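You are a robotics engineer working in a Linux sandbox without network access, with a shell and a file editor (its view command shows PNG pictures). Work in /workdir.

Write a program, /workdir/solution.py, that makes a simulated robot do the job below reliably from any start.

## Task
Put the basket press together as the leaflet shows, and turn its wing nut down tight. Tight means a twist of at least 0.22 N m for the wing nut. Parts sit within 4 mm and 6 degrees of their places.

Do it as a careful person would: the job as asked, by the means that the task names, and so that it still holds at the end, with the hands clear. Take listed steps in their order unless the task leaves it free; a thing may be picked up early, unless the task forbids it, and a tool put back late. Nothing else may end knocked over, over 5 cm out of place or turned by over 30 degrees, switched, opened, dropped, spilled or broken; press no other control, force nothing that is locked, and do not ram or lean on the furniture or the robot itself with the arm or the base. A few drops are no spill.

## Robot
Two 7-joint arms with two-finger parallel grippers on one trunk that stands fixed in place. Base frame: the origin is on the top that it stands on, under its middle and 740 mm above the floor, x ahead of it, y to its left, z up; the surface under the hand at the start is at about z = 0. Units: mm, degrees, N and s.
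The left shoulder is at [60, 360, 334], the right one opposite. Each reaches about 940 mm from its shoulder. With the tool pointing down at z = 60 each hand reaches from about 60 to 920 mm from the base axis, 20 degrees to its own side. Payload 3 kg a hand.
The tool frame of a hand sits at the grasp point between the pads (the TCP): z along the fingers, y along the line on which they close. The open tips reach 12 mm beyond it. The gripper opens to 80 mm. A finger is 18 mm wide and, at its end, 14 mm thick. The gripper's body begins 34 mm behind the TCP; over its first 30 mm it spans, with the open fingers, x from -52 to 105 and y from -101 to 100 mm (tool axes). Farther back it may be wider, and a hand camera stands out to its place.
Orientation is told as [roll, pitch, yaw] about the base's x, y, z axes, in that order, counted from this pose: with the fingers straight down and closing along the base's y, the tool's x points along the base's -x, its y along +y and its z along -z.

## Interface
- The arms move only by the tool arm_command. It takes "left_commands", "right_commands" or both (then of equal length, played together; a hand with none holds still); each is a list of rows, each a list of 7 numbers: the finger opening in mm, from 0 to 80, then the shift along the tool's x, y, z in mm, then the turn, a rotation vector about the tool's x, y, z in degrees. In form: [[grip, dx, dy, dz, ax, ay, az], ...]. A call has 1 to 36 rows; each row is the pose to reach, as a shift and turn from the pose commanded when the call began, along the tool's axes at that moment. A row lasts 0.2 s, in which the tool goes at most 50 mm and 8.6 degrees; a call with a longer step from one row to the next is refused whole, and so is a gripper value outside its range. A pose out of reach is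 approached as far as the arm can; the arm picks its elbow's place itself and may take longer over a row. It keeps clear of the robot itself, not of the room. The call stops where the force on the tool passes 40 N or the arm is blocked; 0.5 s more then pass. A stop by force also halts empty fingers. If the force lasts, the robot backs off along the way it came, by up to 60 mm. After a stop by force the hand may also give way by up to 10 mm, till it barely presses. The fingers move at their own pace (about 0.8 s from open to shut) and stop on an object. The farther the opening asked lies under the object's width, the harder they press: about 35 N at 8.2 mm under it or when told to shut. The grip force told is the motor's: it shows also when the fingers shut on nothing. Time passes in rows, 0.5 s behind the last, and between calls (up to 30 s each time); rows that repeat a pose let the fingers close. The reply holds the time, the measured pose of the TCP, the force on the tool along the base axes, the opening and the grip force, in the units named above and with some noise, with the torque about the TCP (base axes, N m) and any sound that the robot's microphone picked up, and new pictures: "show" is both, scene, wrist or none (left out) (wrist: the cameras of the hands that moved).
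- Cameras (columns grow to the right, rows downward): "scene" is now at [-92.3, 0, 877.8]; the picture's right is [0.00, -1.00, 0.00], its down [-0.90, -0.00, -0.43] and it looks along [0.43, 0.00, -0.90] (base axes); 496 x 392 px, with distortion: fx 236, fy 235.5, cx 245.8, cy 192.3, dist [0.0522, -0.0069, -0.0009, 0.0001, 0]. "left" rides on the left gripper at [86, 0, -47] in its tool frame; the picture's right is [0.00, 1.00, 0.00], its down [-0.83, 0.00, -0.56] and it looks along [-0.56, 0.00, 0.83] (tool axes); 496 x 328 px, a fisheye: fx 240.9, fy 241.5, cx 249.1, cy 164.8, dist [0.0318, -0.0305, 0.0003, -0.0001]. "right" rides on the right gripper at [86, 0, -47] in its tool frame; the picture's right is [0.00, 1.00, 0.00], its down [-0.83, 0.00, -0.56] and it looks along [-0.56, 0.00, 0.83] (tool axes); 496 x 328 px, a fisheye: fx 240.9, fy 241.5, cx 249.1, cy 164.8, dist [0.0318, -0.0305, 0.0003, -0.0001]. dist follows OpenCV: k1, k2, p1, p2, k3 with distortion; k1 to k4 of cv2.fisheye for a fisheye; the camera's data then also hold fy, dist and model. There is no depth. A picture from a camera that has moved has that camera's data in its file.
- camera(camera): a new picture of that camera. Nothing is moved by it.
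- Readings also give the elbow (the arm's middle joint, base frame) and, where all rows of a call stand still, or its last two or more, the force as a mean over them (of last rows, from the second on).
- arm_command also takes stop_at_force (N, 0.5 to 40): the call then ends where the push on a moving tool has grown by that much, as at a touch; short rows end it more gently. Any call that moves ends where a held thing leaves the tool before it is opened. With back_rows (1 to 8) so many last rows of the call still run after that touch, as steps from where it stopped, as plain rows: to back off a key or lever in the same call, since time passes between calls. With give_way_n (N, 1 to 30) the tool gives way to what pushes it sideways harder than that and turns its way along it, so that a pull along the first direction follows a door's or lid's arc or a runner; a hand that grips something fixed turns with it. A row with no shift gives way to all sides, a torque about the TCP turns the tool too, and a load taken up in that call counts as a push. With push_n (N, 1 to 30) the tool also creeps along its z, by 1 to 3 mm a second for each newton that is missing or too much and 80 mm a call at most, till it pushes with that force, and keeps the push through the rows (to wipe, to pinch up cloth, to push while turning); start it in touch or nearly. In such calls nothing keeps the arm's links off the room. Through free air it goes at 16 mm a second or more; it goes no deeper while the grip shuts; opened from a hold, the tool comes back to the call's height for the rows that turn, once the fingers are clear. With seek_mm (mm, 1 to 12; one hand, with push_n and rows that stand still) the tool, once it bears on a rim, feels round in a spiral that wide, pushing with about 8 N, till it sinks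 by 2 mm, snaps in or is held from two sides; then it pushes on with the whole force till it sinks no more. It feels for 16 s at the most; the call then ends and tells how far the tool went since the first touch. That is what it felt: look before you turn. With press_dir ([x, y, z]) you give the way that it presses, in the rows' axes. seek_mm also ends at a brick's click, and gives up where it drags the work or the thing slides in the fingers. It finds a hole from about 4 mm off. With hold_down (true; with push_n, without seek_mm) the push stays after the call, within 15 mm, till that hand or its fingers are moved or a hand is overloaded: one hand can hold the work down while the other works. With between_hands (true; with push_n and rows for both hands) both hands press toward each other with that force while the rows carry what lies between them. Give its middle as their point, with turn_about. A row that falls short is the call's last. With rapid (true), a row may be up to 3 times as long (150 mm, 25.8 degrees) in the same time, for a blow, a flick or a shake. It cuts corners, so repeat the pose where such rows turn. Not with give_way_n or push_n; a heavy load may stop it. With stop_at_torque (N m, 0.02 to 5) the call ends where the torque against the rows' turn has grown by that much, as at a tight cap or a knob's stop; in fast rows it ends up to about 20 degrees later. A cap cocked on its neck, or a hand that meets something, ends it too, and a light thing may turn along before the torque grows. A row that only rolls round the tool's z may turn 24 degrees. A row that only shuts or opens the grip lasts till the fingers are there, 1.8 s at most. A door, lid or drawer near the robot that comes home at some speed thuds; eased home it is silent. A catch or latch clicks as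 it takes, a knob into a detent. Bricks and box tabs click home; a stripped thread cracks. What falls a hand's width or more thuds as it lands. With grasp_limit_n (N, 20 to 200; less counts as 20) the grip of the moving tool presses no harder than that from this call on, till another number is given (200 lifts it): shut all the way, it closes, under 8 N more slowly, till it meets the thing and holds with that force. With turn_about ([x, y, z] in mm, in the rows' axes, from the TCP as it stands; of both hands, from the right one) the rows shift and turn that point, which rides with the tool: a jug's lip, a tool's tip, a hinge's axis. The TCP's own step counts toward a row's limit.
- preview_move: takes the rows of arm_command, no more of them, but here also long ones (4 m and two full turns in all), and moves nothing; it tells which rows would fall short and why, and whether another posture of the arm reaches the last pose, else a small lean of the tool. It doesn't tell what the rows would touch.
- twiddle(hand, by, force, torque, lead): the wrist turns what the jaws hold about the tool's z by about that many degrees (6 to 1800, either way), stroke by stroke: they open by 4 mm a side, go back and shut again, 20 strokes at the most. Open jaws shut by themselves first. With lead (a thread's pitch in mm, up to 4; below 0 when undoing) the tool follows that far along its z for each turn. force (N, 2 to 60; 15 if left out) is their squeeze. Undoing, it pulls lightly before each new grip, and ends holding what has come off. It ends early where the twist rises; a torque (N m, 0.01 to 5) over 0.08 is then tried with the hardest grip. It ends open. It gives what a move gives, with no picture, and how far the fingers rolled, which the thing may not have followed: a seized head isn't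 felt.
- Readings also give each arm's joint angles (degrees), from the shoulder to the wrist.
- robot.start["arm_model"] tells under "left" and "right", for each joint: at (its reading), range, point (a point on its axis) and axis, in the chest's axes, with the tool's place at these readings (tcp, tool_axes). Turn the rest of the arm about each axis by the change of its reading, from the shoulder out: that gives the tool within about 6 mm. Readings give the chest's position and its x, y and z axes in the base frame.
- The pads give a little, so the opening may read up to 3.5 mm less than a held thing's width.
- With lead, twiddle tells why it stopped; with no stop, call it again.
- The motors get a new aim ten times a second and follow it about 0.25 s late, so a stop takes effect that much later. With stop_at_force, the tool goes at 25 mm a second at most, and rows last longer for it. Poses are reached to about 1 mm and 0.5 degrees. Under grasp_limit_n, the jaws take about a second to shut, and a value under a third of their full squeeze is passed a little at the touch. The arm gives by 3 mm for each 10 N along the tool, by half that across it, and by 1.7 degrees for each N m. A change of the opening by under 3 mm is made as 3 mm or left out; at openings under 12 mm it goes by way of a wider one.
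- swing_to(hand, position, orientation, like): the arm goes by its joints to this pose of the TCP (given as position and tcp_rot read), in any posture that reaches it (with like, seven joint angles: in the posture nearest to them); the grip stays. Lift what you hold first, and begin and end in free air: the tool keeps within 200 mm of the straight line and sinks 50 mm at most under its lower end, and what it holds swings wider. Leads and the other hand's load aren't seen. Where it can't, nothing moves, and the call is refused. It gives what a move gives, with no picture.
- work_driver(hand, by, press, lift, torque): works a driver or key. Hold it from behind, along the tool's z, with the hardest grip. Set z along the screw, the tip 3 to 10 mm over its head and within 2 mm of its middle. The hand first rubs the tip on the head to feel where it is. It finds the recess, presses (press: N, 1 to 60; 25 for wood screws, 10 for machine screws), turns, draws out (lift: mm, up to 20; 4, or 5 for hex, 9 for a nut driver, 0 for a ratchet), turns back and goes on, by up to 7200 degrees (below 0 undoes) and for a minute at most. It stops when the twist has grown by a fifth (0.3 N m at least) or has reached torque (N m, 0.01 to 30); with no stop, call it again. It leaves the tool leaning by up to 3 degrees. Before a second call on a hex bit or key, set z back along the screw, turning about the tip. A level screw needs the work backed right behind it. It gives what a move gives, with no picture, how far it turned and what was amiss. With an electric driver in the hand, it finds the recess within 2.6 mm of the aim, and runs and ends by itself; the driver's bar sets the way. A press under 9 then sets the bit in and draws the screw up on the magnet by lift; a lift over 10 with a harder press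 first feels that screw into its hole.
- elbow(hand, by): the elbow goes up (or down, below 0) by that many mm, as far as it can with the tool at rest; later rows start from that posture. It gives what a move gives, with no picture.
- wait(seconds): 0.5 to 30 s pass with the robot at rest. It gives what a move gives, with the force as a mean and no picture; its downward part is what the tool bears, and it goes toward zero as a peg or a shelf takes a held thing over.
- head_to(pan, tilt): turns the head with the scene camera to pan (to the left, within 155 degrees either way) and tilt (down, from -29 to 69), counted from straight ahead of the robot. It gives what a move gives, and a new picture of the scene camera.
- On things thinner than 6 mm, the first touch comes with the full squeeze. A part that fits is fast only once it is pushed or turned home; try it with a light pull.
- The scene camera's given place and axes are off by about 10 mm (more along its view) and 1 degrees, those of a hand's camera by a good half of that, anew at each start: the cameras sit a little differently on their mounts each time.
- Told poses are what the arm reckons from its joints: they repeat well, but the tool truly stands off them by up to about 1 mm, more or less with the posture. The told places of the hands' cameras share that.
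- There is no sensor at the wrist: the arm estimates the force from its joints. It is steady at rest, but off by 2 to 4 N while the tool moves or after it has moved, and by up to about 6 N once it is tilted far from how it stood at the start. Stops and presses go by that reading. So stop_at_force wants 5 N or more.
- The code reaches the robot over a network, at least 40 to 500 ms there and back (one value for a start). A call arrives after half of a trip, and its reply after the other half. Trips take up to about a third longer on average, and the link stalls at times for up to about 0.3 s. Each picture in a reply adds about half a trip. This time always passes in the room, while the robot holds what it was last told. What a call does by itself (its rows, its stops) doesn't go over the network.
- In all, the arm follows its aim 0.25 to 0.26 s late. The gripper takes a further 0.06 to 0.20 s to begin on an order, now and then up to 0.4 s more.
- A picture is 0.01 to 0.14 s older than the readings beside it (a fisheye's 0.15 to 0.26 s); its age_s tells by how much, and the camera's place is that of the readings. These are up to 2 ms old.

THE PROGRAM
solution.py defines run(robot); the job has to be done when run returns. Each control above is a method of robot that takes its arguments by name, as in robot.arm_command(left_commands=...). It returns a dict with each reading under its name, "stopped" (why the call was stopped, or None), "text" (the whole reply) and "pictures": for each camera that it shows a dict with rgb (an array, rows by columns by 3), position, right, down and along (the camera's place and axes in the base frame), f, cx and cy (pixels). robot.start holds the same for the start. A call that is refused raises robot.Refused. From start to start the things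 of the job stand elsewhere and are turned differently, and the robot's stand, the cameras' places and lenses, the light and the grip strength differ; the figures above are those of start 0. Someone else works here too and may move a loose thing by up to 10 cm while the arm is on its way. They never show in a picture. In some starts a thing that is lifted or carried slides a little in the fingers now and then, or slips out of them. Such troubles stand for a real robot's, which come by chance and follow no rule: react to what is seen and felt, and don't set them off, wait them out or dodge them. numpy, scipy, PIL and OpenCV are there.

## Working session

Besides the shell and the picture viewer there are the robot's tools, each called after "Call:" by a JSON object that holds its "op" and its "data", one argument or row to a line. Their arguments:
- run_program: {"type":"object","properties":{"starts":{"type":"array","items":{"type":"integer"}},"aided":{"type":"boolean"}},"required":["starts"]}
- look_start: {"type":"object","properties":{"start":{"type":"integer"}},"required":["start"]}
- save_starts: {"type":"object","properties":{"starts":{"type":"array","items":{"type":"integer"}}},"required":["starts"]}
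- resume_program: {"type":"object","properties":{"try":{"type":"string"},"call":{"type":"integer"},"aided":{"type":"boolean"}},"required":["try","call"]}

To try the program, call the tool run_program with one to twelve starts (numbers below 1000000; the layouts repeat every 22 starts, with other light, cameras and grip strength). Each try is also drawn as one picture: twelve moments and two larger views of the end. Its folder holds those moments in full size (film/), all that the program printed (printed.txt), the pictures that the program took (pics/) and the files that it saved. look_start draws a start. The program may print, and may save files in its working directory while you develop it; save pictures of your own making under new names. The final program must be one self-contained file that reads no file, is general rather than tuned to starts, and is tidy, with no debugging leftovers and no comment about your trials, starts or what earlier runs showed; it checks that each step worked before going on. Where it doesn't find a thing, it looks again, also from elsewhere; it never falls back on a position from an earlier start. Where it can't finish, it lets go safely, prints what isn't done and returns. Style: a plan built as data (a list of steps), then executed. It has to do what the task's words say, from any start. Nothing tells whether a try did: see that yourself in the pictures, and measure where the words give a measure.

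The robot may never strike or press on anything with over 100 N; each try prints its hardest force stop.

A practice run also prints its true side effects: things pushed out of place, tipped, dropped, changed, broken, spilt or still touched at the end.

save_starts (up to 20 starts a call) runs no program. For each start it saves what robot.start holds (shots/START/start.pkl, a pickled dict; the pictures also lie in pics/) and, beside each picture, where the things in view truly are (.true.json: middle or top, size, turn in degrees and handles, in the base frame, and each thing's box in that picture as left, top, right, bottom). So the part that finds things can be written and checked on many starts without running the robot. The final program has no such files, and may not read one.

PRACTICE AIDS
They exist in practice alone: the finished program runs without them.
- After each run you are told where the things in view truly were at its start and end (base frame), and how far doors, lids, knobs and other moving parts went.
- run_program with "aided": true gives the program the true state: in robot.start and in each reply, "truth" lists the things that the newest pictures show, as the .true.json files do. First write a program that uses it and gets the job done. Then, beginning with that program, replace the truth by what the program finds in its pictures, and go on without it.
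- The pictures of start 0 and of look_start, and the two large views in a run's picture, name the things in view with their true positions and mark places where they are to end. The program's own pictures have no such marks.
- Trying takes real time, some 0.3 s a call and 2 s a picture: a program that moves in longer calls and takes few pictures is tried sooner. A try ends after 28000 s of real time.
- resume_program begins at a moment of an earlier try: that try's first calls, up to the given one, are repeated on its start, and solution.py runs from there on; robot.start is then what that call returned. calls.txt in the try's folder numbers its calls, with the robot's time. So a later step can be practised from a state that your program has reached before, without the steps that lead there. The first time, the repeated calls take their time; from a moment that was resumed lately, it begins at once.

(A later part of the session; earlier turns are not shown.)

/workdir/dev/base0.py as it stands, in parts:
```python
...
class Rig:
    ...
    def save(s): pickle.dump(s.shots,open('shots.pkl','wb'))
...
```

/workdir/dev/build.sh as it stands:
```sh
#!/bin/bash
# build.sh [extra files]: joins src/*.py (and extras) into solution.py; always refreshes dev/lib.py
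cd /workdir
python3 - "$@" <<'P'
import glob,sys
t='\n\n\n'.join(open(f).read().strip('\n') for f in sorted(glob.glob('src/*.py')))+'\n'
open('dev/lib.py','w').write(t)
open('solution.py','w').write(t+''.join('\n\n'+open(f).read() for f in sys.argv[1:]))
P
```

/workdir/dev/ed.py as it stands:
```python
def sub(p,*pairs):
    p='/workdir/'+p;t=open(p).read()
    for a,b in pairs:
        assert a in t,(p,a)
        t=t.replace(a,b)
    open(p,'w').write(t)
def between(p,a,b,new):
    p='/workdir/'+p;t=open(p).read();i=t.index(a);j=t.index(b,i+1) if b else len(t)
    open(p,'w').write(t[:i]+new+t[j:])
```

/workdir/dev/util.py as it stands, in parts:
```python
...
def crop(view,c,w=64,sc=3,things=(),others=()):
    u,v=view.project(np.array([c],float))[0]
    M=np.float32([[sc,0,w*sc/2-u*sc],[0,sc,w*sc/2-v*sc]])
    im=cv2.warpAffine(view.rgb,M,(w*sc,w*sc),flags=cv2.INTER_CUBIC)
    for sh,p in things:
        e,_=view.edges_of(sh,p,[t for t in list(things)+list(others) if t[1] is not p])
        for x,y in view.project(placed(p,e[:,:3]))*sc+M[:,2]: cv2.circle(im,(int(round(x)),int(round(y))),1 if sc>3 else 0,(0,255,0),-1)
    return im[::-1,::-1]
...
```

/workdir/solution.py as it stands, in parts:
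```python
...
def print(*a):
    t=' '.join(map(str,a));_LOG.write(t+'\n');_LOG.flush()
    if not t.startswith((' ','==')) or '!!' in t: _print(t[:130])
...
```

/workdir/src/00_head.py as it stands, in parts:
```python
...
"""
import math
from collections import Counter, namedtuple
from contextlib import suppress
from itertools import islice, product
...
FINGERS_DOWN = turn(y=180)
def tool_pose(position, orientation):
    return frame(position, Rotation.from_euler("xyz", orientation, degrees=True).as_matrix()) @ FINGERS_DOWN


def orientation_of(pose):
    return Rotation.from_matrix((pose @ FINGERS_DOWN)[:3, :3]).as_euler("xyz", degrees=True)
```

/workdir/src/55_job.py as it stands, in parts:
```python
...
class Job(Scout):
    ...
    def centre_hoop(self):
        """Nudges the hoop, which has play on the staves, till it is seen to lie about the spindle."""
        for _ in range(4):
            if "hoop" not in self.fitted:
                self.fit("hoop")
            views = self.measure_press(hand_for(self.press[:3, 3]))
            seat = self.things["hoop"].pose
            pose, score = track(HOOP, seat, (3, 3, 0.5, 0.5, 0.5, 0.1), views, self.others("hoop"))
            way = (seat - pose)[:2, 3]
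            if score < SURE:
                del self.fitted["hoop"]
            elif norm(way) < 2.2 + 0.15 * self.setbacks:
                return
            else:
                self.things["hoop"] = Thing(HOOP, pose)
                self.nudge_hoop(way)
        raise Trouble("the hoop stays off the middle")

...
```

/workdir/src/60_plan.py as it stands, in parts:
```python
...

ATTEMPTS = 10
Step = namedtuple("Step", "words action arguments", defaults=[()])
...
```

```bash
cd /workdir; export PYTHONPATH=$PYTHONPATH:/workdir/dev OMP_NUM_THREADS=1
python3 - <<'P'
from ed import *
sub('src/60_plan.py',("ATTEMPTS = 10","ATTEMPTS = 14"))
sub('src/55_job.py',("2.2 + 0.15 * self.setbacks","2.2 + 0.1 * self.setbacks"))
sub('src/00_head.py',("import math\n","import math\nimport warnings\n"),
 ('''def orientation_of(pose):
    return Rotation.from_matrix((pose @ FINGERS_DOWN)[:3, :3]).as_euler("xyz", degrees=True)''',
  '''def orientation_of(pose):
    with warnings.catch_warnings():
        warnings.simplefilter("ignore")  # at a pitch of 90 degrees the angles are not unique, and any of them will do
        return Rotation.from_matrix((pose @ FINGERS_DOWN)[:3, :3]).as_euler("xyz", degrees=True)'''))
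P
dev/build.sh; cp -r src dev/src_041; wc solution.py; awk 'length>120' solution.py; python3 -m pyflakes solution.py 2>&1 | head; python3 - <<'P'
import ast,re,collections
t=open('/workdir/solution.py').read()
tree=ast.parse(t)
names=set()
for n in ast.walk(tree):
    if isinstance(n,(ast.FunctionDef,ast.ClassDef)): names.add(n.name)
    if isinstance(n,ast.Name) and isinstance(n.ctx,ast.Store): names.add(n.id)
    if isinstance(n,ast.Attribute) and isinstance(n.ctx,ast.Store): names.add(n.attr)
    if isinstance(n,ast.alias): names.add(n.asname or n.name)
for n in sorted(names):
    if len(re.findall(r'\b'+re.escape(n)+r'\b',t))<2: print('once',n)
import importlib.util
s=importlib.util.spec_from_file_location('s','/workdir/solution.py');m=importlib.util.module_from_spec(s);s.loader.exec_module(m)
import numpy as np
p=m.tool_pose([0,0,0],[10,90,30]); print(m.orientation_of(p), abs(m.tool_pose([0,0,0],m.orientation_of(p))-p).max())
P
grep -n "open(\|truth\|pickle\|print(" solution.py
```

```text
 1731 11052 89658 solution.py
python3.13: No module named pyflakes
once run
[-20.  90.   0.] 2.775557561562892e-16
1691:                print(f"Trouble when trying to {step.words}: {trouble}")
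1731:    print("Not done: " + "; ".join(step.words for step in to_do) if to_do else "The press is together, its nut tight.")
```

Call:
{"op": "run_program", "data": {
  "starts": [132,133,134,135,136,137,138,139,140,141,142,143]
}}

```text
start 132: the program ran to its end; ended at 1240 s after 581 calls; force stops 0; side effects: none; picture: runs/041_start132/film.png
truly, at the start (base frame, mm): basket press middle [281.0, -10.0, 77.0], turned 134.0 degrees; oak stave middle [380.0, 367.0, 53.0], turned -90.0 degrees; oak stave middle [380.0, 309.0, 53.0], turned -90.0 degrees; oak stave middle [380.0, 251.0, 53.0], turned -90.0 degrees; oak stave middle [380.0, 193.0, 53.0], turned -90.0 degrees; oak stave middle [260.0, 367.0, 53.0], turned -90.0 degrees; oak stave middle [260.0, 309.0, 53.0], turned -90.0 degrees; oak stave middle [260.0, 251.0, 53.0], turned -90.0 degrees; oak stave middle [260.0, 193.0, 53.0], turned -90.0 degrees; pressing plate middle [185.0, -229.0, 25.0], turned 25.0 degrees; steel hoop middle [347.0, -240.0, 17.0], turned 12.0 degrees; pressing block middle [414.0, -415.0, 45.0], turned 99.0 degrees; brass collar middle [335.0, -427.0, 11.0], turned -177.0 degrees; press leaflet middle [562.0, -18.0, 133.0], turned -89.0 degrees; fittings board middle [289.0, -295.0, 5.0], turned -94.0 degrees; stave board middle [290.0, 280.0, 12.0], turned -90.0 degrees
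truly, at the end (base frame, mm): basket press middle [281.0, -11.0, 77.0], turned 134.0 degrees; oak stave middle [241.0, 16.0, 73.0], turned -136.0 degrees; oak stave middle [274.0, 29.0, 73.0], turned 179.0 degrees; oak stave middle [320.0, -19.0, 73.0], turned -91.0 degrees; oak stave middle [272.0, -65.0, 73.0], turned 179.0 degrees; oak stave middle [226.0, -17.0, 73.0], turned 89.0 degrees; oak stave middle [306.0, 15.0, 73.0], turned -46.0 degrees; oak stave middle [306.0, -52.0, 73.0], turned -136.0 degrees; oak stave middle [239.0, -50.0, 73.0], turned -46.0 degrees; pressing plate middle [274.0, -18.0, 45.0], turned 24.0 degrees; steel hoop middle [275.0, -18.0, 111.0], turned -12.0 degrees; pressing block middle [274.0, -17.0, 95.0], turned 174.0 degrees; brass collar middle [273.0, -17.0, 135.0], turned 28.0 degrees; wing nut middle [273.0, -18.0, 153.0], turned -102.0 degrees; gilt-rimmed glass middle [262.0, -585.0, 51.0], turned -90.0 degrees; gilt-rimmed glass middle [262.0, -705.0, 51.0], turned -90.0 degrees
Trouble when trying to fill stave slot 7: the fingers do not get hold of the stave 7
The press is together, its nut tight.

start 133: the program ran to its end; ended at 1118 s after 556 calls; force stops 0; side effects: none; picture: runs/041_start133/film.png
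truly, at the start (base frame, mm): basket press middle [255.0, -76.0, 77.0], turned -174.0 degrees; oak stave middle [435.0, 266.0, 53.0], turned -91.0 degrees; oak stave middle [434.0, 208.0, 53.0], turned -91.0 degrees; oak stave middle [433.0, 150.0, 53.0], turned -91.0 degrees; oak stave middle [432.0, 92.0, 53.0], turned -91.0 degrees; oak stave middle [315.0, 268.0, 53.0], turned -91.0 degrees; oak stave middle [314.0, 210.0, 53.0], turned -91.0 degrees; oak stave middle [313.0, 152.0, 53.0], turned -91.0 degrees; oak stave middle [312.0, 94.0, 53.0], turned -91.0 degrees; pressing plate middle [237.0, -347.0, 25.0], turned 92.0 degrees; steel hoop middle [402.0, -289.0, 16.0], turned 78.0 degrees; pressing block middle [534.0, -458.0, 18.0], turned 96.0 degrees; brass collar middle [311.0, -426.0, 15.0], turned 57.0 degrees; wing nut middle [194.0, -449.0, 24.0], turned -126.0 degrees; press leaflet middle [606.0, -118.0, 133.0], turned -89.0 degrees; fittings board middle [335.0, -419.0, 5.0], turned -87.0 degrees
truly, at the end (base frame, mm): basket press middle [255.0, -76.0, 77.0], turned -174.0 degrees; oak stave middle [286.0, -51.0, 73.0], turned -39.0 degrees; oak stave middle [293.0, -116.0, 73.0], turned -129.0 degrees; oak stave middle [227.0, -123.0, 73.0], turned -39.0 degrees; oak stave middle [210.0, -92.0, 73.0], turned -85.0 degrees; oak stave middle [303.0, -82.0, 73.0], turned -85.0 degrees; oak stave middle [261.0, -134.0, 73.0], turned -174.0 degrees; oak stave middle [220.0, -57.0, 73.0], turned -129.0 degrees; oak stave middle [252.0, -40.0, 73.0], turned -174.0 degrees; pressing plate middle [256.0, -86.0, 45.0], turned 142.0 degrees; steel hoop middle [258.0, -87.0, 111.0], turned 153.0 degrees; pressing block middle [256.0, -88.0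, 95.0], turned 21.0 degrees; brass collar middle [256.0, -87.0, 135.0], turned 108.0 degrees; wing nut middle [257.0, -87.0, 153.0], turned -64.0 degrees; gilt-rimmed glass middle [312.0, -685.0, 51.0], turned -90.0 degrees; gilt-rimmed glass middle [312.0, -805.0, 51.0], turned -90.0 degrees
The press is together, its nut tight.

start 134: the program ran to its end; ended at 1322 s after 628 calls; force stops 0; side effects: none; picture: runs/041_start134/film.png
truly, at the start (base frame, mm): basket press middle [231.0, 47.0, 77.0], turned -151.0 degrees; oak stave middle [429.0, 435.0, 53.0], turned -89.0 degrees; oak stave middle [431.0, 377.0, 53.0], turned -89.0 degrees; oak stave middle [432.0, 319.0, 53.0], turned -89.0 degrees; oak stave middle [434.0, 261.0, 53.0], turned -89.0 degrees; oak stave middle [309.0, 432.0, 53.0], turned -89.0 degrees; oak stave middle [311.0, 374.0, 53.0], turned -89.0 degrees; oak stave middle [312.0, 316.0, 53.0], turned -89.0 degrees; oak stave middle [314.0, 258.0, 53.0], turned -89.0 degrees; pressing plate middle [177.0, -156.0, 21.0], turned 67.0 degrees; steel hoop middle [366.0, -188.0, 17.0], turned -180.0 degrees; pressing block middle [531.0, -244.0, 18.0], turned -90.0 degrees; brass collar middle [357.0, -378.0, 12.0], turned 179.0 degrees; wing nut middle [244.0, -365.0, 24.0], turned 96.0 degrees; press leaflet middle [606.0, 55.0, 133.0], turned -90.0 degrees; stave board middle [342.0, 346.0, 12.0], turned -89.0 degrees
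truly, at the end (base frame, mm): basket press middle [231.0, 47.0, 77.0], turned -151.0 degrees; oak stave middle [249.0, 83.0, 73.0], turned -16.0 degrees; oak stave middle [281.0, 25.0, 73.0], turned -105.0 degrees; oak stave middle [223.0, -7.0, 73.0], turned 164.0 degrees; oak stave middle [191.0, 50.0, 73.0], turned -106.0 degrees; oak stave middle [277.0, 61.0, 73.0], turned 119.0 degrees; oak stave middle [259.0, -3.0, 73.0], turned 29.0 degrees; oak stave middle [195.0, 15.0, 73.0], turned -61.0 degrees; oak stave middle [214.0, 79.0, 73.0], turned 29.0 degrees; pressing plate middle [235.0, 37.0, 45.0], turned 65.0 degrees; steel hoop middle [237.0, 38.0, 111.0], turned -128.0 degrees; pressing block middle [236.0, 38.0, 95.0], turned -151.0 degrees; brass collar middle [236.0, 38.0, 135.0], turned 18.0 degrees; wing nut middle [236.0, 38.0, 153.0], turned 102.0 degrees; gilt-rimmed glass middle [312.0, -655.0, 51.0], turned -90.0 degrees; gilt-rimmed glass middle [312.0, -535.0, 51.0], turned -90.0 degrees
Trouble when trying to fill stave slot 2: the stave 2 does not go in
The press is together, its nut tight.

start 135: the program ran to its end; ended at 1135 s after 515 calls; force stops 0; side effects: none; picture: runs/041_start135/film.png
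truly, at the start (base frame, mm): basket press middle [262.0, -131.0, 77.0], turned -94.0 degrees; oak stave middle [432.0, 283.0, 53.0], turned -92.0 degrees; oak stave middle [431.0, 225.0, 53.0], turned -92.0 degrees; oak stave middle [429.0, 167.0, 53.0], turned -92.0 degrees; oak stave middle [428.0, 109.0, 53.0], turned -92.0 degrees; oak stave middle [313.0, 286.0, 53.0], turned -92.0 degrees; oak stave middle [311.0, 228.0, 53.0], turned -92.0 degrees; oak stave middle [309.0, 170.0, 53.0], turned -92.0 degrees; oak stave middle [308.0, 112.0, 53.0], turned -92.0 degrees; pressing plate middle [240.0, -397.0, 25.0], turned -17.0 degrees; steel hoop middle [400.0, -329.0, 17.0], turned 68.0 degrees; pressing block middle [455.0, -499.0, 45.0], turned 148.0 degrees; brass collar middle [389.0, -449.0, 15.0], turned 74.0 degrees; wing nut middle [167.0, -496.0, 14.0], turned 129.0 degrees; press leaflet middle [606.0, -112.0, 133.0], turned -90.0 degrees; fittings board middle [340.0, -400.0, 5.0], turned -90.0 degrees
truly, at the end (base frame, mm): basket press middle [262.0, -131.0, 77.0], turned -94.0 degrees; oak stave middle [242.0, -96.0, 73.0], turned -139.0 degrees; oak stave middle [308.0, -101.0, 73.0], turned -49.0 degrees; oak stave middle [303.0, -167.0, 73.0], turned -139.0 degrees; oak stave middle [237.0, -162.0, 73.0], turned -49.0 degrees; oak stave middle [276.0, -84.0, 73.0], turned -4.0 degrees; oak stave middle [319.0, -135.0, 73.0], turned -94.0 degrees; oak stave middle [269.0, -179.0, 73.0], turned 176.0 degrees; oak stave middle [225.0, -128.0, 73.0], turned -94.0 degrees; pressing plate middle [273.0, -132.0, 45.0], turned -21.0 degrees; steel hoop middle [272.0, -132.0, 111.0], turned 132.0 degrees; pressing block middle [271.0,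 -131.0, 95.0], turned -156.0 degrees; brass collar middle [272.0, -132.0, 135.0], turned 130.0 degrees; wing nut middle [272.0, -132.0, 153.0], turned 63.0 degrees; gilt-rimmed glass middle [312.0, -685.0, 51.0], turned -90.0 degrees; gilt-rimmed glass middle [312.0, -805.0, 51.0], turned -90.0 degrees
The press is together, its nut tight.

start 136: the program ran to its end; ended at 1093 s after 538 calls; force stops 0; side effects: none; picture: runs/041_start136/film.png
truly, at the start (base frame, mm): basket press middle [261.0, -22.0, 77.0], turned -109.0 degrees; oak stave middle [429.0, 350.0, 53.0], turned -91.0 degrees; oak stave middle [429.0, 292.0, 53.0], turned -91.0 degrees; oak stave middle [428.0, 234.0, 53.0], turned -91.0 degrees; oak stave middle [427.0, 176.0, 53.0], turned -91.0 degrees; oak stave middle [309.0, 351.0, 53.0], turned -91.0 degrees; oak stave middle [309.0, 293.0, 53.0], turned -91.0 degrees; oak stave middle [308.0, 235.0, 53.0], turned -91.0 degrees; oak stave middle [307.0, 177.0, 53.0], turned -91.0 degrees; pressing plate middle [192.0, -264.0, 25.0], turned -22.0 degrees; steel hoop middle [345.0, -252.0, 17.0], turned 32.0 degrees; pressing block middle [526.0, -410.0, 18.0], turned -100.0 degrees; brass collar middle [393.0, -419.0, 11.0], turned 128.0 degrees; wing nut middle [236.0, -397.0, 24.0], turned -148.0 degrees; press leaflet middle [612.0, -26.0, 133.0], turned -92.0 degrees; fittings board middle [317.0, -294.0, 5.0], turned -86.0 degrees
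truly, at the end (base frame, mm): basket press middle [261.0, -22.0, 77.0], turned -109.0 degrees; oak stave middle [250.0, 17.0, 73.0], turned -154.0 degrees; oak stave middle [314.0, -5.0, 73.0], turned -64.0 degrees; oak stave middle [292.0, -68.0, 73.0], turned -154.0 degrees; oak stave middle [229.0, -46.0, 73.0], turned -64.0 degrees; oak stave middle [286.0, 19.0, 73.0], turned -18.0 degrees; oak stave middle [316.0, -41.0, 73.0], turned -109.0 degrees; oak stave middle [256.0, -70.0, 73.0], turned -19.0 degrees; oak stave middle [227.0, -11.0, 73.0], turned -109.0 degrees; pressing plate middle [271.0, -26.0, 45.0], turned -26.0 degrees; steel hoop middle [272.0, -26.0, 111.0], turned 83.0 degrees; pressing block middle [271.0, -25.0, 95.0], turned -79.0 degrees; brass collar middle [271.0, -25.0, 135.0], turned -54.0 degrees; wing nut middle [271.0, -26.0, 153.0], turned 176.0 degrees; gilt-rimmed glass middle [312.0, -585.0, 51.0], turned -90.0 degrees; gilt-rimmed glass middle [312.0, -705.0, 51.0], turned -90.0 degrees
The press is together, its nut tight.

start 137: the program ran to its end; ended at 1170 s after 561 calls; force stops 0; side effects: none; picture: runs/041_start137/film.png
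truly, at the start (base frame, mm): basket press middle [323.0, 9.0, 77.0], turned 118.0 degrees; oak stave middle [433.0, 377.0, 53.0], turned -88.0 degrees; oak stave middle [435.0, 319.0, 53.0], turned -88.0 degrees; oak stave middle [438.0, 261.0, 53.0], turned -88.0 degrees; oak stave middle [440.0, 203.0, 53.0], turned -88.0 degrees; oak stave middle [313.0, 373.0, 53.0], turned -88.0 degrees; oak stave middle [315.0, 315.0, 53.0], turned -88.0 degrees; oak stave middle [318.0, 257.0, 53.0], turned -88.0 degrees; oak stave middle [320.0, 199.0, 53.0], turned -88.0 degrees; pressing plate middle [250.0, -409.0, 25.0], turned 5.0 degrees; steel hoop middle [411.0, -227.0, 17.0], turned 123.0 degrees; pressing block middle [465.0, -404.0, 45.0], turned 147.0 degrees; brass collar middle [393.0, -366.0, 15.0], turned 104.0 degrees; wing nut middle [163.0, -225.0, 14.0], turned -151.0 degrees; press leaflet middle [616.0, 8.0, 133.0], turned -90.0 degrees; fittings board middle [332.0, -304.0, 5.0], turned -93.0 degrees
truly, at the end (base frame, mm): basket press middle [323.0, 9.0, 77.0], turned 118.0 degrees; oak stave middle [269.0, 18.0, 73.0], turned -107.0 degrees; oak stave middle [328.0, 50.0, 73.0], turned -17.0 degrees; oak stave middle [359.0, -10.0, 73.0], turned -107.0 degrees; oak stave middle [300.0, -41.0, 73.0], turned -17.0 degrees; oak stave middle [292.0, 46.0, 73.0], turned 28.0 degrees; oak stave middle [355.0, 26.0, 73.0], turned -62.0 degrees; oak stave middle [336.0, -37.0, 73.0], turned -152.0 degrees; oak stave middle [272.0, -18.0, 73.0], turned -62.0 degrees; pressing plate middle [313.0, 5.0, 45.0], turned 18.0 degrees; steel hoop middle [315.0, 4.0, 111.0], turned 174.0 degrees; pressing block middle [314.0, 5.0, 95.0], turned -140.0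 degrees; brass collar middle [313.0, 5.0, 135.0], turned 158.0 degrees; wing nut middle [314.0, 4.0, 153.0], turned 170.0 degrees; gilt-rimmed glass middle [312.0, -585.0, 51.0], turned -90.0 degrees; gilt-rimmed glass middle [312.0, -705.0, 51.0], turned -90.0 degrees
Trouble when trying to put the wing nut on the spindle: the nut is not seen where it was
The press is together, its nut tight.

start 138: the program ran to its end; ended at 1381 s after 572 calls; force stops 1, the hardest at 40 N; side effects: none; picture: runs/041_start138/film.png
truly, at the start (base frame, mm): basket press middle [376.0, 31.0, 77.0], turned -101.0 degrees; oak stave middle [430.0, 367.0, 53.0], turned -90.0 degrees; oak stave middle [430.0, 309.0, 53.0], turned -90.0 degrees; oak stave middle [430.0, 251.0, 53.0], turned -90.0 degrees; oak stave middle [430.0, 193.0, 53.0], turned -90.0 degrees; oak stave middle [310.0, 367.0, 53.0], turned -90.0 degrees; oak stave middle [310.0, 309.0, 53.0], turned -90.0 degrees; oak stave middle [310.0, 251.0, 53.0], turned -90.0 degrees; oak stave middle [310.0, 193.0, 53.0], turned -90.0 degrees; pressing plate middle [230.0, -162.0, 22.0], turned -114.0 degrees; steel hoop middle [412.0, -250.0, 17.0], turned -90.0 degrees; pressing block middle [367.0, -401.0, 45.0], turned -153.0 degrees; brass collar middle [312.0, -322.0, 15.0], turned -54.0 degrees; wing nut middle [217.0, -311.0, 24.0], turned -146.0 degrees; press leaflet middle [610.0, 6.0, 133.0], turned -92.0 degrees; stave board middle [340.0, 280.0, 12.0], turned -90.0 degrees
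truly, at the end (base frame, mm): basket press middle [376.0, 31.0, 77.0], turned -101.0 degrees; oak stave middle [395.0, 75.0, 73.0], turned -11.0 degrees; oak stave middle [433.0, 20.0, 73.0], turned -101.0 degrees; oak stave middle [378.0, -17.0, 73.0], turned -11.0 degrees; oak stave middle [340.0, 37.0, 73.0], turned -100.0 degrees; oak stave middle [360.0, 68.0, 73.0], turned 34.0 degrees; oak stave middle [425.0, 55.0, 73.0], turned -56.0 degrees; oak stave middle [413.0, -10.0, 73.0], turned -146.0 degrees; oak stave middle [348.0, 2.0, 73.0], turned -56.0 degrees; pressing plate middle [386.0, 28.0, 45.0], turned -108.0 degrees; steel hoop middle [386.0, 29.0, 111.0], turned 14.0 degrees; pressing block middle [387.0, 30.0, 95.0], turned -104.0 degrees; brass collar middle [387.0, 29.0, 135.0], turned 24.0 degrees; wing nut middle [387.0, 29.0, 153.0], turned 142.0 degrees; gilt-rimmed glass middle [312.0, -585.0, 51.0], turned -90.0 degrees; gilt-rimmed glass middle [312.0, -705.0, 51.0], turned -90.0 degrees
Trouble when trying to put the hoop over the staves: the fingers do not get hold of the hoop
The press is together, its nut tight.

start 139: the program ran to its end; ended at 1253 s after 584 calls; force stops 0; side effects: none; picture: runs/041_start139/film.png
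truly, at the start (base frame, mm): basket press middle [317.0, -92.0, 77.0], turned -160.0 degrees; oak stave middle [429.0, 259.0, 53.0], turned -90.0 degrees; oak stave middle [429.0, 201.0, 53.0], turned -90.0 degrees; oak stave middle [429.0, 143.0, 53.0], turned -90.0 degrees; oak stave middle [429.0, 85.0, 53.0], turned -90.0 degrees; oak stave middle [309.0, 259.0, 53.0], turned -90.0 degrees; oak stave middle [309.0, 201.0, 53.0], turned -90.0 degrees; oak stave middle [309.0, 143.0, 53.0], turned -90.0 degrees; oak stave middle [309.0, 85.0, 53.0], turned -90.0 degrees; pressing plate middle [239.0, -305.0, 25.0], turned 87.0 degrees; steel hoop middle [411.0, -385.0, 17.0], turned 122.0 degrees; pressing block middle [516.0, -554.0, 19.0], turned 38.0 degrees; brass collar middle [361.0, -512.0, 15.0], turned 21.0 degrees; wing nut middle [181.0, -435.0, 18.0], turned -154.0 degrees; press leaflet middle [608.0, -113.0, 133.0], turned -91.0 degrees; fittings board middle [340.0, -400.0, 5.0], turned -90.0 degrees
truly, at the end (base frame, mm): basket press middle [317.0, -92.0, 77.0], turned -160.0 degrees; oak stave middle [341.0, -59.0, 73.0], turned -25.0 degrees; oak stave middle [363.0, -122.0, 73.0], turned -115.0 degrees; oak stave middle [301.0, -144.0, 73.0], turned -25.0 degrees; oak stave middle [278.0, -82.0, 73.0], turned -115.0 degrees; oak stave middle [365.0, -86.0, 73.0], turned -70.0 degrees; oak stave middle [337.0, -146.0, 73.0], turned -160.0 degrees; oak stave middle [277.0, -118.0, 73.0], turned -70.0 degrees; oak stave middle [305.0, -57.0, 73.0], turned -160.0 degrees; pressing plate middle [321.0, -101.0, 45.0], turned 92.0 degrees; steel hoop middle [320.0, -101.0, 111.0], turned 119.0 degrees; pressing block middle [321.0, -101.0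, 95.0], turned 108.0 degrees; brass collar middle [321.0, -102.0, 135.0], turned 131.0 degrees; wing nut middle [321.0, -102.0, 153.0], turned -123.0 degrees; gilt-rimmed glass middle [312.0, -685.0, 51.0], turned -90.0 degrees; gilt-rimmed glass middle [312.0, -805.0, 51.0], turned -90.0 degrees
The press is together, its nut tight.

start 140: the program ran to its end; ended at 1097 s after 529 calls; force stops 0; side effects: none; picture: runs/041_start140/film.png
truly, at the start (base frame, mm): basket press middle [308.0, -10.0, 77.0], turned -22.0 degrees; oak stave middle [441.0, 361.0, 53.0], turned -91.0 degrees; oak stave middle [440.0, 303.0, 53.0], turned -91.0 degrees; oak stave middle [439.0, 245.0, 53.0], turned -91.0 degrees; oak stave middle [439.0, 187.0, 53.0], turned -91.0 degrees; oak stave middle [321.0, 362.0, 53.0], turned -91.0 degrees; oak stave middle [320.0, 304.0, 53.0], turned -91.0 degrees; oak stave middle [319.0, 246.0, 53.0], turned -91.0 degrees; oak stave middle [319.0, 188.0, 53.0], turned -91.0 degrees; pressing plate middle [240.0, -274.0, 25.0], turned 3.0 degrees; steel hoop middle [396.0, -237.0, 17.0], turned -19.0 degrees; pressing block middle [434.0, -357.0, 45.0], turned -166.0 degrees; brass collar middle [370.0, -365.0, 15.0], turned 72.0 degrees; wing nut middle [162.0, -203.0, 14.0], turned 97.0 degrees; press leaflet middle [614.0, -17.0, 133.0], turned -90.0 degrees; stave board middle [350.0, 275.0, 12.0], turned -91.0 degrees
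truly, at the end (base frame, mm): basket press middle [308.0, -10.0, 77.0], turned -22.0 degrees; oak stave middle [269.0, -18.0, 73.0], turned -67.0 degrees; oak stave middle [293.0, 43.0, 73.0], turned -157.0 degrees; oak stave middle [355.0, 18.0, 73.0], turned -67.0 degrees; oak stave middle [330.0, -43.0, 73.0], turned -157.0 degrees; oak stave middle [268.0, 18.0, 73.0], turned 68.0 degrees; oak stave middle [329.0, 43.0, 73.0], turned -22.0 degrees; oak stave middle [355.0, -17.0, 73.0], turned -112.0 degrees; oak stave middle [294.0, -43.0, 73.0], turned -22.0 degrees; pressing plate middle [311.0, 1.0, 45.0], turned 11.0 degrees; steel hoop middle [313.0, 1.0, 111.0], turned 25.0 degrees; pressing block middle [312.0, 1.0, 95.0], turned -113.0 degrees; brass collar middle [312.0, 0.0, 135.0], turned 125.0 degrees; wing nut middle [312.0, 0.0, 153.0], turned -2.0 degrees; gilt-rimmed glass middle [312.0, -585.0, 51.0], turned -90.0 degrees; gilt-rimmed glass middle [312.0, -705.0, 51.0], turned -90.0 degrees
The press is together, its nut tight.

start 141: the program ran to its end; ended at 1227 s after 551 calls; force stops 0; side effects: none; picture: runs/041_start141/film.png
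truly, at the start (base frame, mm): basket press middle [310.0, 3.0, 77.0], turned 172.0 degrees; oak stave middle [430.0, 367.0, 53.0], turned -90.0 degrees; oak stave middle [430.0, 309.0, 53.0], turned -90.0 degrees; oak stave middle [430.0, 251.0, 53.0], turned -90.0 degrees; oak stave middle [430.0, 193.0, 53.0], turned -90.0 degrees; oak stave middle [310.0, 367.0, 53.0], turned -90.0 degrees; oak stave middle [310.0, 309.0, 53.0], turned -90.0 degrees; oak stave middle [310.0, 251.0, 53.0], turned -90.0 degrees; oak stave middle [310.0, 193.0, 53.0], turned -90.0 degrees; pressing plate middle [160.0, -191.0, 20.0], turned -138.0 degrees; steel hoop middle [394.0, -203.0, 17.0], turned -144.0 degrees; pressing block middle [417.0, -464.0, 18.0], turned 0.0 degrees; brass collar middle [359.0, -369.0, 15.0], turned -87.0 degrees; wing nut middle [177.0, -328.0, 14.0], turned -120.0 degrees; press leaflet middle [614.0, -22.0, 133.0], turned -90.0 degrees; fittings board middle [340.0, -291.0, 5.0], turned -87.0 degrees
truly, at the end (base frame, mm): basket press middle [310.0, 3.0, 77.0], turned 172.0 degrees; oak stave middle [281.0, 30.0, 73.0], turned -143.0 degrees; oak stave middle [346.0, 20.0, 73.0], turned -53.0 degrees; oak stave middle [336.0, -45.0, 73.0], turned -143.0 degrees; oak stave middle [271.0, -35.0, 73.0], turned -53.0 degrees; oak stave middle [315.0, 39.0, 73.0], turned -8.0 degrees; oak stave middle [355.0, -14.0, 73.0], turned -98.0 degrees; oak stave middle [301.0, -54.0, 73.0], turned -8.0 degrees; oak stave middle [262.0, 0.0, 73.0], turned -98.0 degrees; pressing plate middle [308.0, -8.0, 45.0], turned -162.0 degrees; steel hoop middle [309.0, -6.0, 111.0], turned -86.0 degrees; pressing block middle [308.0, -8.0, 95.0], turned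 -38.0 degrees; brass collar middle [309.0, -8.0, 135.0], turned 40.0 degrees; wing nut middle [309.0, -7.0, 153.0], turned -120.0 degrees; gilt-rimmed glass middle [312.0, -585.0, 51.0], turned -90.0 degrees; gilt-rimmed glass middle [312.0, -705.0, 51.0], turned -90.0 degrees
The press is together, its nut tight.

start 142: the program ran to its end; ended at 1080 s after 516 calls; force stops 0; side effects: none; picture: runs/041_start142/film.png
truly, at the start (base frame, mm): basket press middle [280.0, 7.0, 77.0], turned -85.0 degrees; oak stave middle [439.0, 383.0, 53.0], turned -94.0 degrees; oak stave middle [435.0, 325.0, 53.0], turned -94.0 degrees; oak stave middle [431.0, 267.0, 53.0], turned -94.0 degrees; oak stave middle [428.0, 209.0, 53.0], turned -94.0 degrees; oak stave middle [319.0, 391.0, 53.0], turned -94.0 degrees; oak stave middle [315.0, 333.0, 53.0], turned -94.0 degrees; oak stave middle [312.0, 275.0, 53.0], turned -94.0 degrees; oak stave middle [308.0, 217.0, 53.0], turned -94.0 degrees; pressing plate middle [155.0, -227.0, 20.0], turned 26.0 degrees; steel hoop middle [312.0, -186.0, 17.0], turned 99.0 degrees; pressing block middle [458.0, -404.0, 45.0], turned 15.0 degrees; brass collar middle [445.0, -206.0, 15.0], turned 157.0 degrees; wing nut middle [195.0, -311.0, 24.0], turned 6.0 degrees; press leaflet middle [613.0, 5.0, 133.0], turned -91.0 degrees; stave board middle [343.0, 302.0, 12.0], turned -94.0 degrees
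truly, at the end (base frame, mm): basket press middle [280.0, 7.0, 77.0], turned -85.0 degrees; oak stave middle [255.0, 38.0, 73.0], turned -130.0 degrees; oak stave middle [321.0, 44.0, 73.0], turned -40.0 degrees; oak stave middle [327.0, -22.0, 73.0], turned -130.0 degrees; oak stave middle [260.0, -28.0, 73.0], turned -40.0 degrees; oak stave middle [287.0, 55.0, 73.0], turned -175.0 degrees; oak stave middle [338.0, 12.0, 73.0], turned -85.0 degrees; oak stave middle [295.0, -39.0, 73.0], turned -175.0 degrees; oak stave middle [244.0, 4.0, 73.0], turned -85.0 degrees; pressing plate middle [291.0, 8.0, 45.0], turned -14.0 degrees; steel hoop middle [292.0, 8.0, 111.0], turned 128.0 degrees; pressing block middle [290.0, 9.0, 95.0], turned 64.0 degrees; brass collar middle [291.0, 8.0, 135.0], turned -168.0 degrees; wing nut middle [291.0, 8.0, 153.0], turned -8.0 degrees; gilt-rimmed glass middle [312.0, -585.0, 51.0], turned -90.0 degrees; gilt-rimmed glass middle [312.0, -705.0, 51.0], turned -90.0 degrees
The press is together, its nut tight.

start 143: the program ran to its end; ended at 1238 s after 583 calls; force stops 0; side effects: none; picture: runs/041_start143/film.png
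truly, at the start (base frame, mm): basket press middle [227.0, 23.0, 77.0], turned -97.0 degrees; oak stave middle [430.0, 367.0, 53.0], turned -90.0 degrees; oak stave middle [430.0, 309.0, 53.0], turned -90.0 degrees; oak stave middle [430.0, 251.0, 53.0], turned -90.0 degrees; oak stave middle [430.0, 193.0, 53.0], turned -90.0 degrees; oak stave middle [310.0, 367.0, 53.0], turned -90.0 degrees; oak stave middle [310.0, 309.0, 53.0], turned -90.0 degrees; oak stave middle [310.0, 251.0, 53.0], turned -90.0 degrees; oak stave middle [310.0, 193.0, 53.0], turned -90.0 degrees; pressing plate middle [193.0, -278.0, 23.0], turned 114.0 degrees; steel hoop middle [408.0, -217.0, 17.0], turned -83.0 degrees; pressing block middle [481.0, -376.0, 45.0], turned 136.0 degrees; brass collar middle [354.0, -318.0, 15.0], turned 116.0 degrees; wing nut middle [159.0, -183.0, 14.0], turned 23.0 degrees; press leaflet middle [610.0, -10.0, 133.0], turned -90.0 degrees; stave board middle [340.0, 280.0, 12.0], turned -90.0 degrees
truly, at the end (base frame, mm): basket press middle [227.0, 23.0, 77.0], turned -97.0 degrees; oak stave middle [209.0, 59.0, 73.0], turned -142.0 degrees; oak stave middle [275.0, 52.0, 73.0], turned -52.0 degrees; oak stave middle [284.0, 17.0, 73.0], turned -97.0 degrees; oak stave middle [232.0, -24.0, 73.0], turned -7.0 degrees; oak stave middle [243.0, 69.0, 73.0], turned -7.0 degrees; oak stave middle [267.0, -15.0, 73.0], turned -142.0 degrees; oak stave middle [201.0, -7.0, 73.0], turned -51.0 degrees; oak stave middle [191.0, 28.0, 73.0], turned 84.0 degrees; pressing plate middle [238.0, 22.0, 45.0], turned 95.0 degrees; steel hoop middle [238.0, 23.0, 111.0], turned 22.0 degrees; pressing block middle [238.0, 22.0, 95.0], turned -156.0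 degrees; brass collar middle [238.0, 22.0, 135.0], turned 125.0 degrees; wing nut middle [238.0, 22.0, 153.0], turned -8.0 degrees; gilt-rimmed glass middle [312.0, -585.0, 51.0], turned -90.0 degrees; gilt-rimmed glass middle [312.0, -705.0, 51.0], turned -90.0 degrees
The press is together, its nut tight.
```

```bash
cd /workdir; ls runs/041_start138 runs/041_start138/film; tail -5 runs/041_start138/calls.txt; tail -c 2500 runs/041_start138/log.txt
```

```text
runs/041_start138:
calls.txt
film
film.png
pics
printed.txt
solution.py

runs/041_start138/film:
00_0s.png
01_47s.png
02_87s.png
03_127s.png
04_210s.png
05_304s.png
06_482s.png
07_665s.png
08_867s.png
09_1016s.png
10_1197s.png
11_1381s.png
568 1371.8 s swing_to
569 1372.2 s camera
570 1376.2 s swing_to
571 1376.6 s camera
572 1380.9 s swing_totail: cannot open 'runs/041_start138/log.txt' for reading: No such file or directory
```

View /workdir/runs/041_start138/film.png

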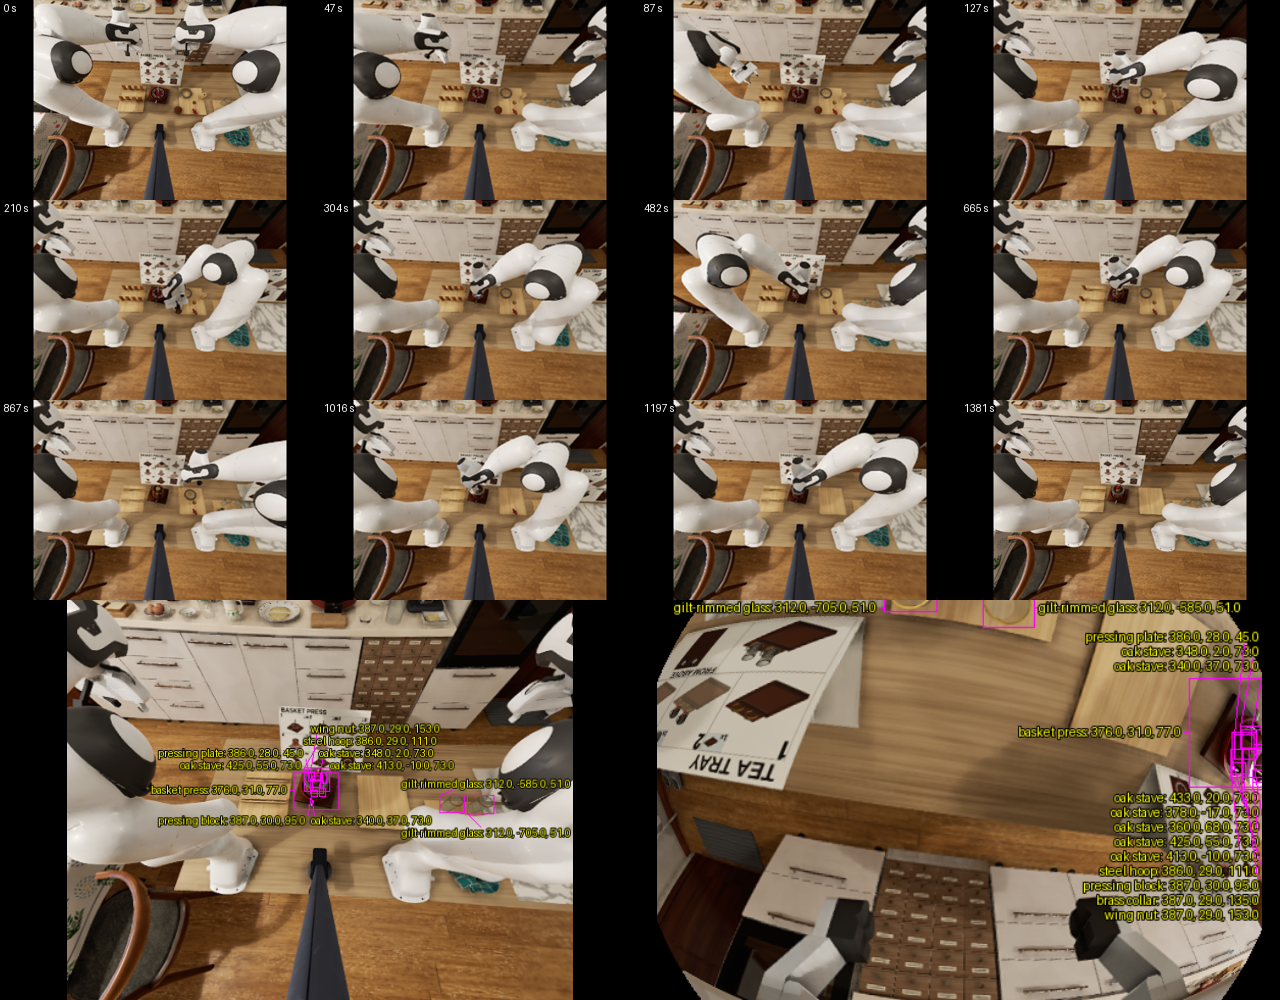

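```bash
cd /workdir; export PYTHONPATH=$PYTHONPATH:/workdir/dev OMP_NUM_THREADS=1
cat > dev/check.py <<'P'
import sys,glob
from PIL import Image,ImageDraw
out=sys.argv[1]; runs=sys.argv[2:]
W=Image.new('RGB',(3*500,len(runs)*225))
for k,r in enumerate(runs):
    fs=sorted(glob.glob(f'/workdir/runs/{r}/film/*.png'))
    for j,f in enumerate((fs[0],fs[-1])):
        im=Image.open(f).convert('RGB'); w,h=im.size
        W.paste(im.crop((int(.2*w),int(.25*h),int(.85*w),int(.64*h))).resize((500,225),Image.LANCZOS),(500*j,225*k))
    ps=sorted(glob.glob(f'/workdir/runs/{r}/pics/*.png')+glob.glob(f'/workdir/runs/{r}/pics/*.jpg'))
    for j,p in enumerate(ps[-2:]):
        im=Image.open(p).convert('RGB'); w,h=im.size
        W.paste(im.crop((w//2-100,h//2-100,w//2+100,h//2+80)).resize((250,225),Image.LANCZOS),(1000+250*j,225*k))
    ImageDraw.Draw(W).text((3,225*k+3),r,fill='yellow')
W.save(out)
P
ls runs/041_start132/pics | tail -4
python3 dev/check.py /tmp/c1.png 041_start13{2,3,4,5,6,7}; python3 dev/check.py /tmp/c2.png 041_start1{38,39,40,41,42,43}
```

```text
631_right.json
631_right.png
633_right.json
633_right.png
```

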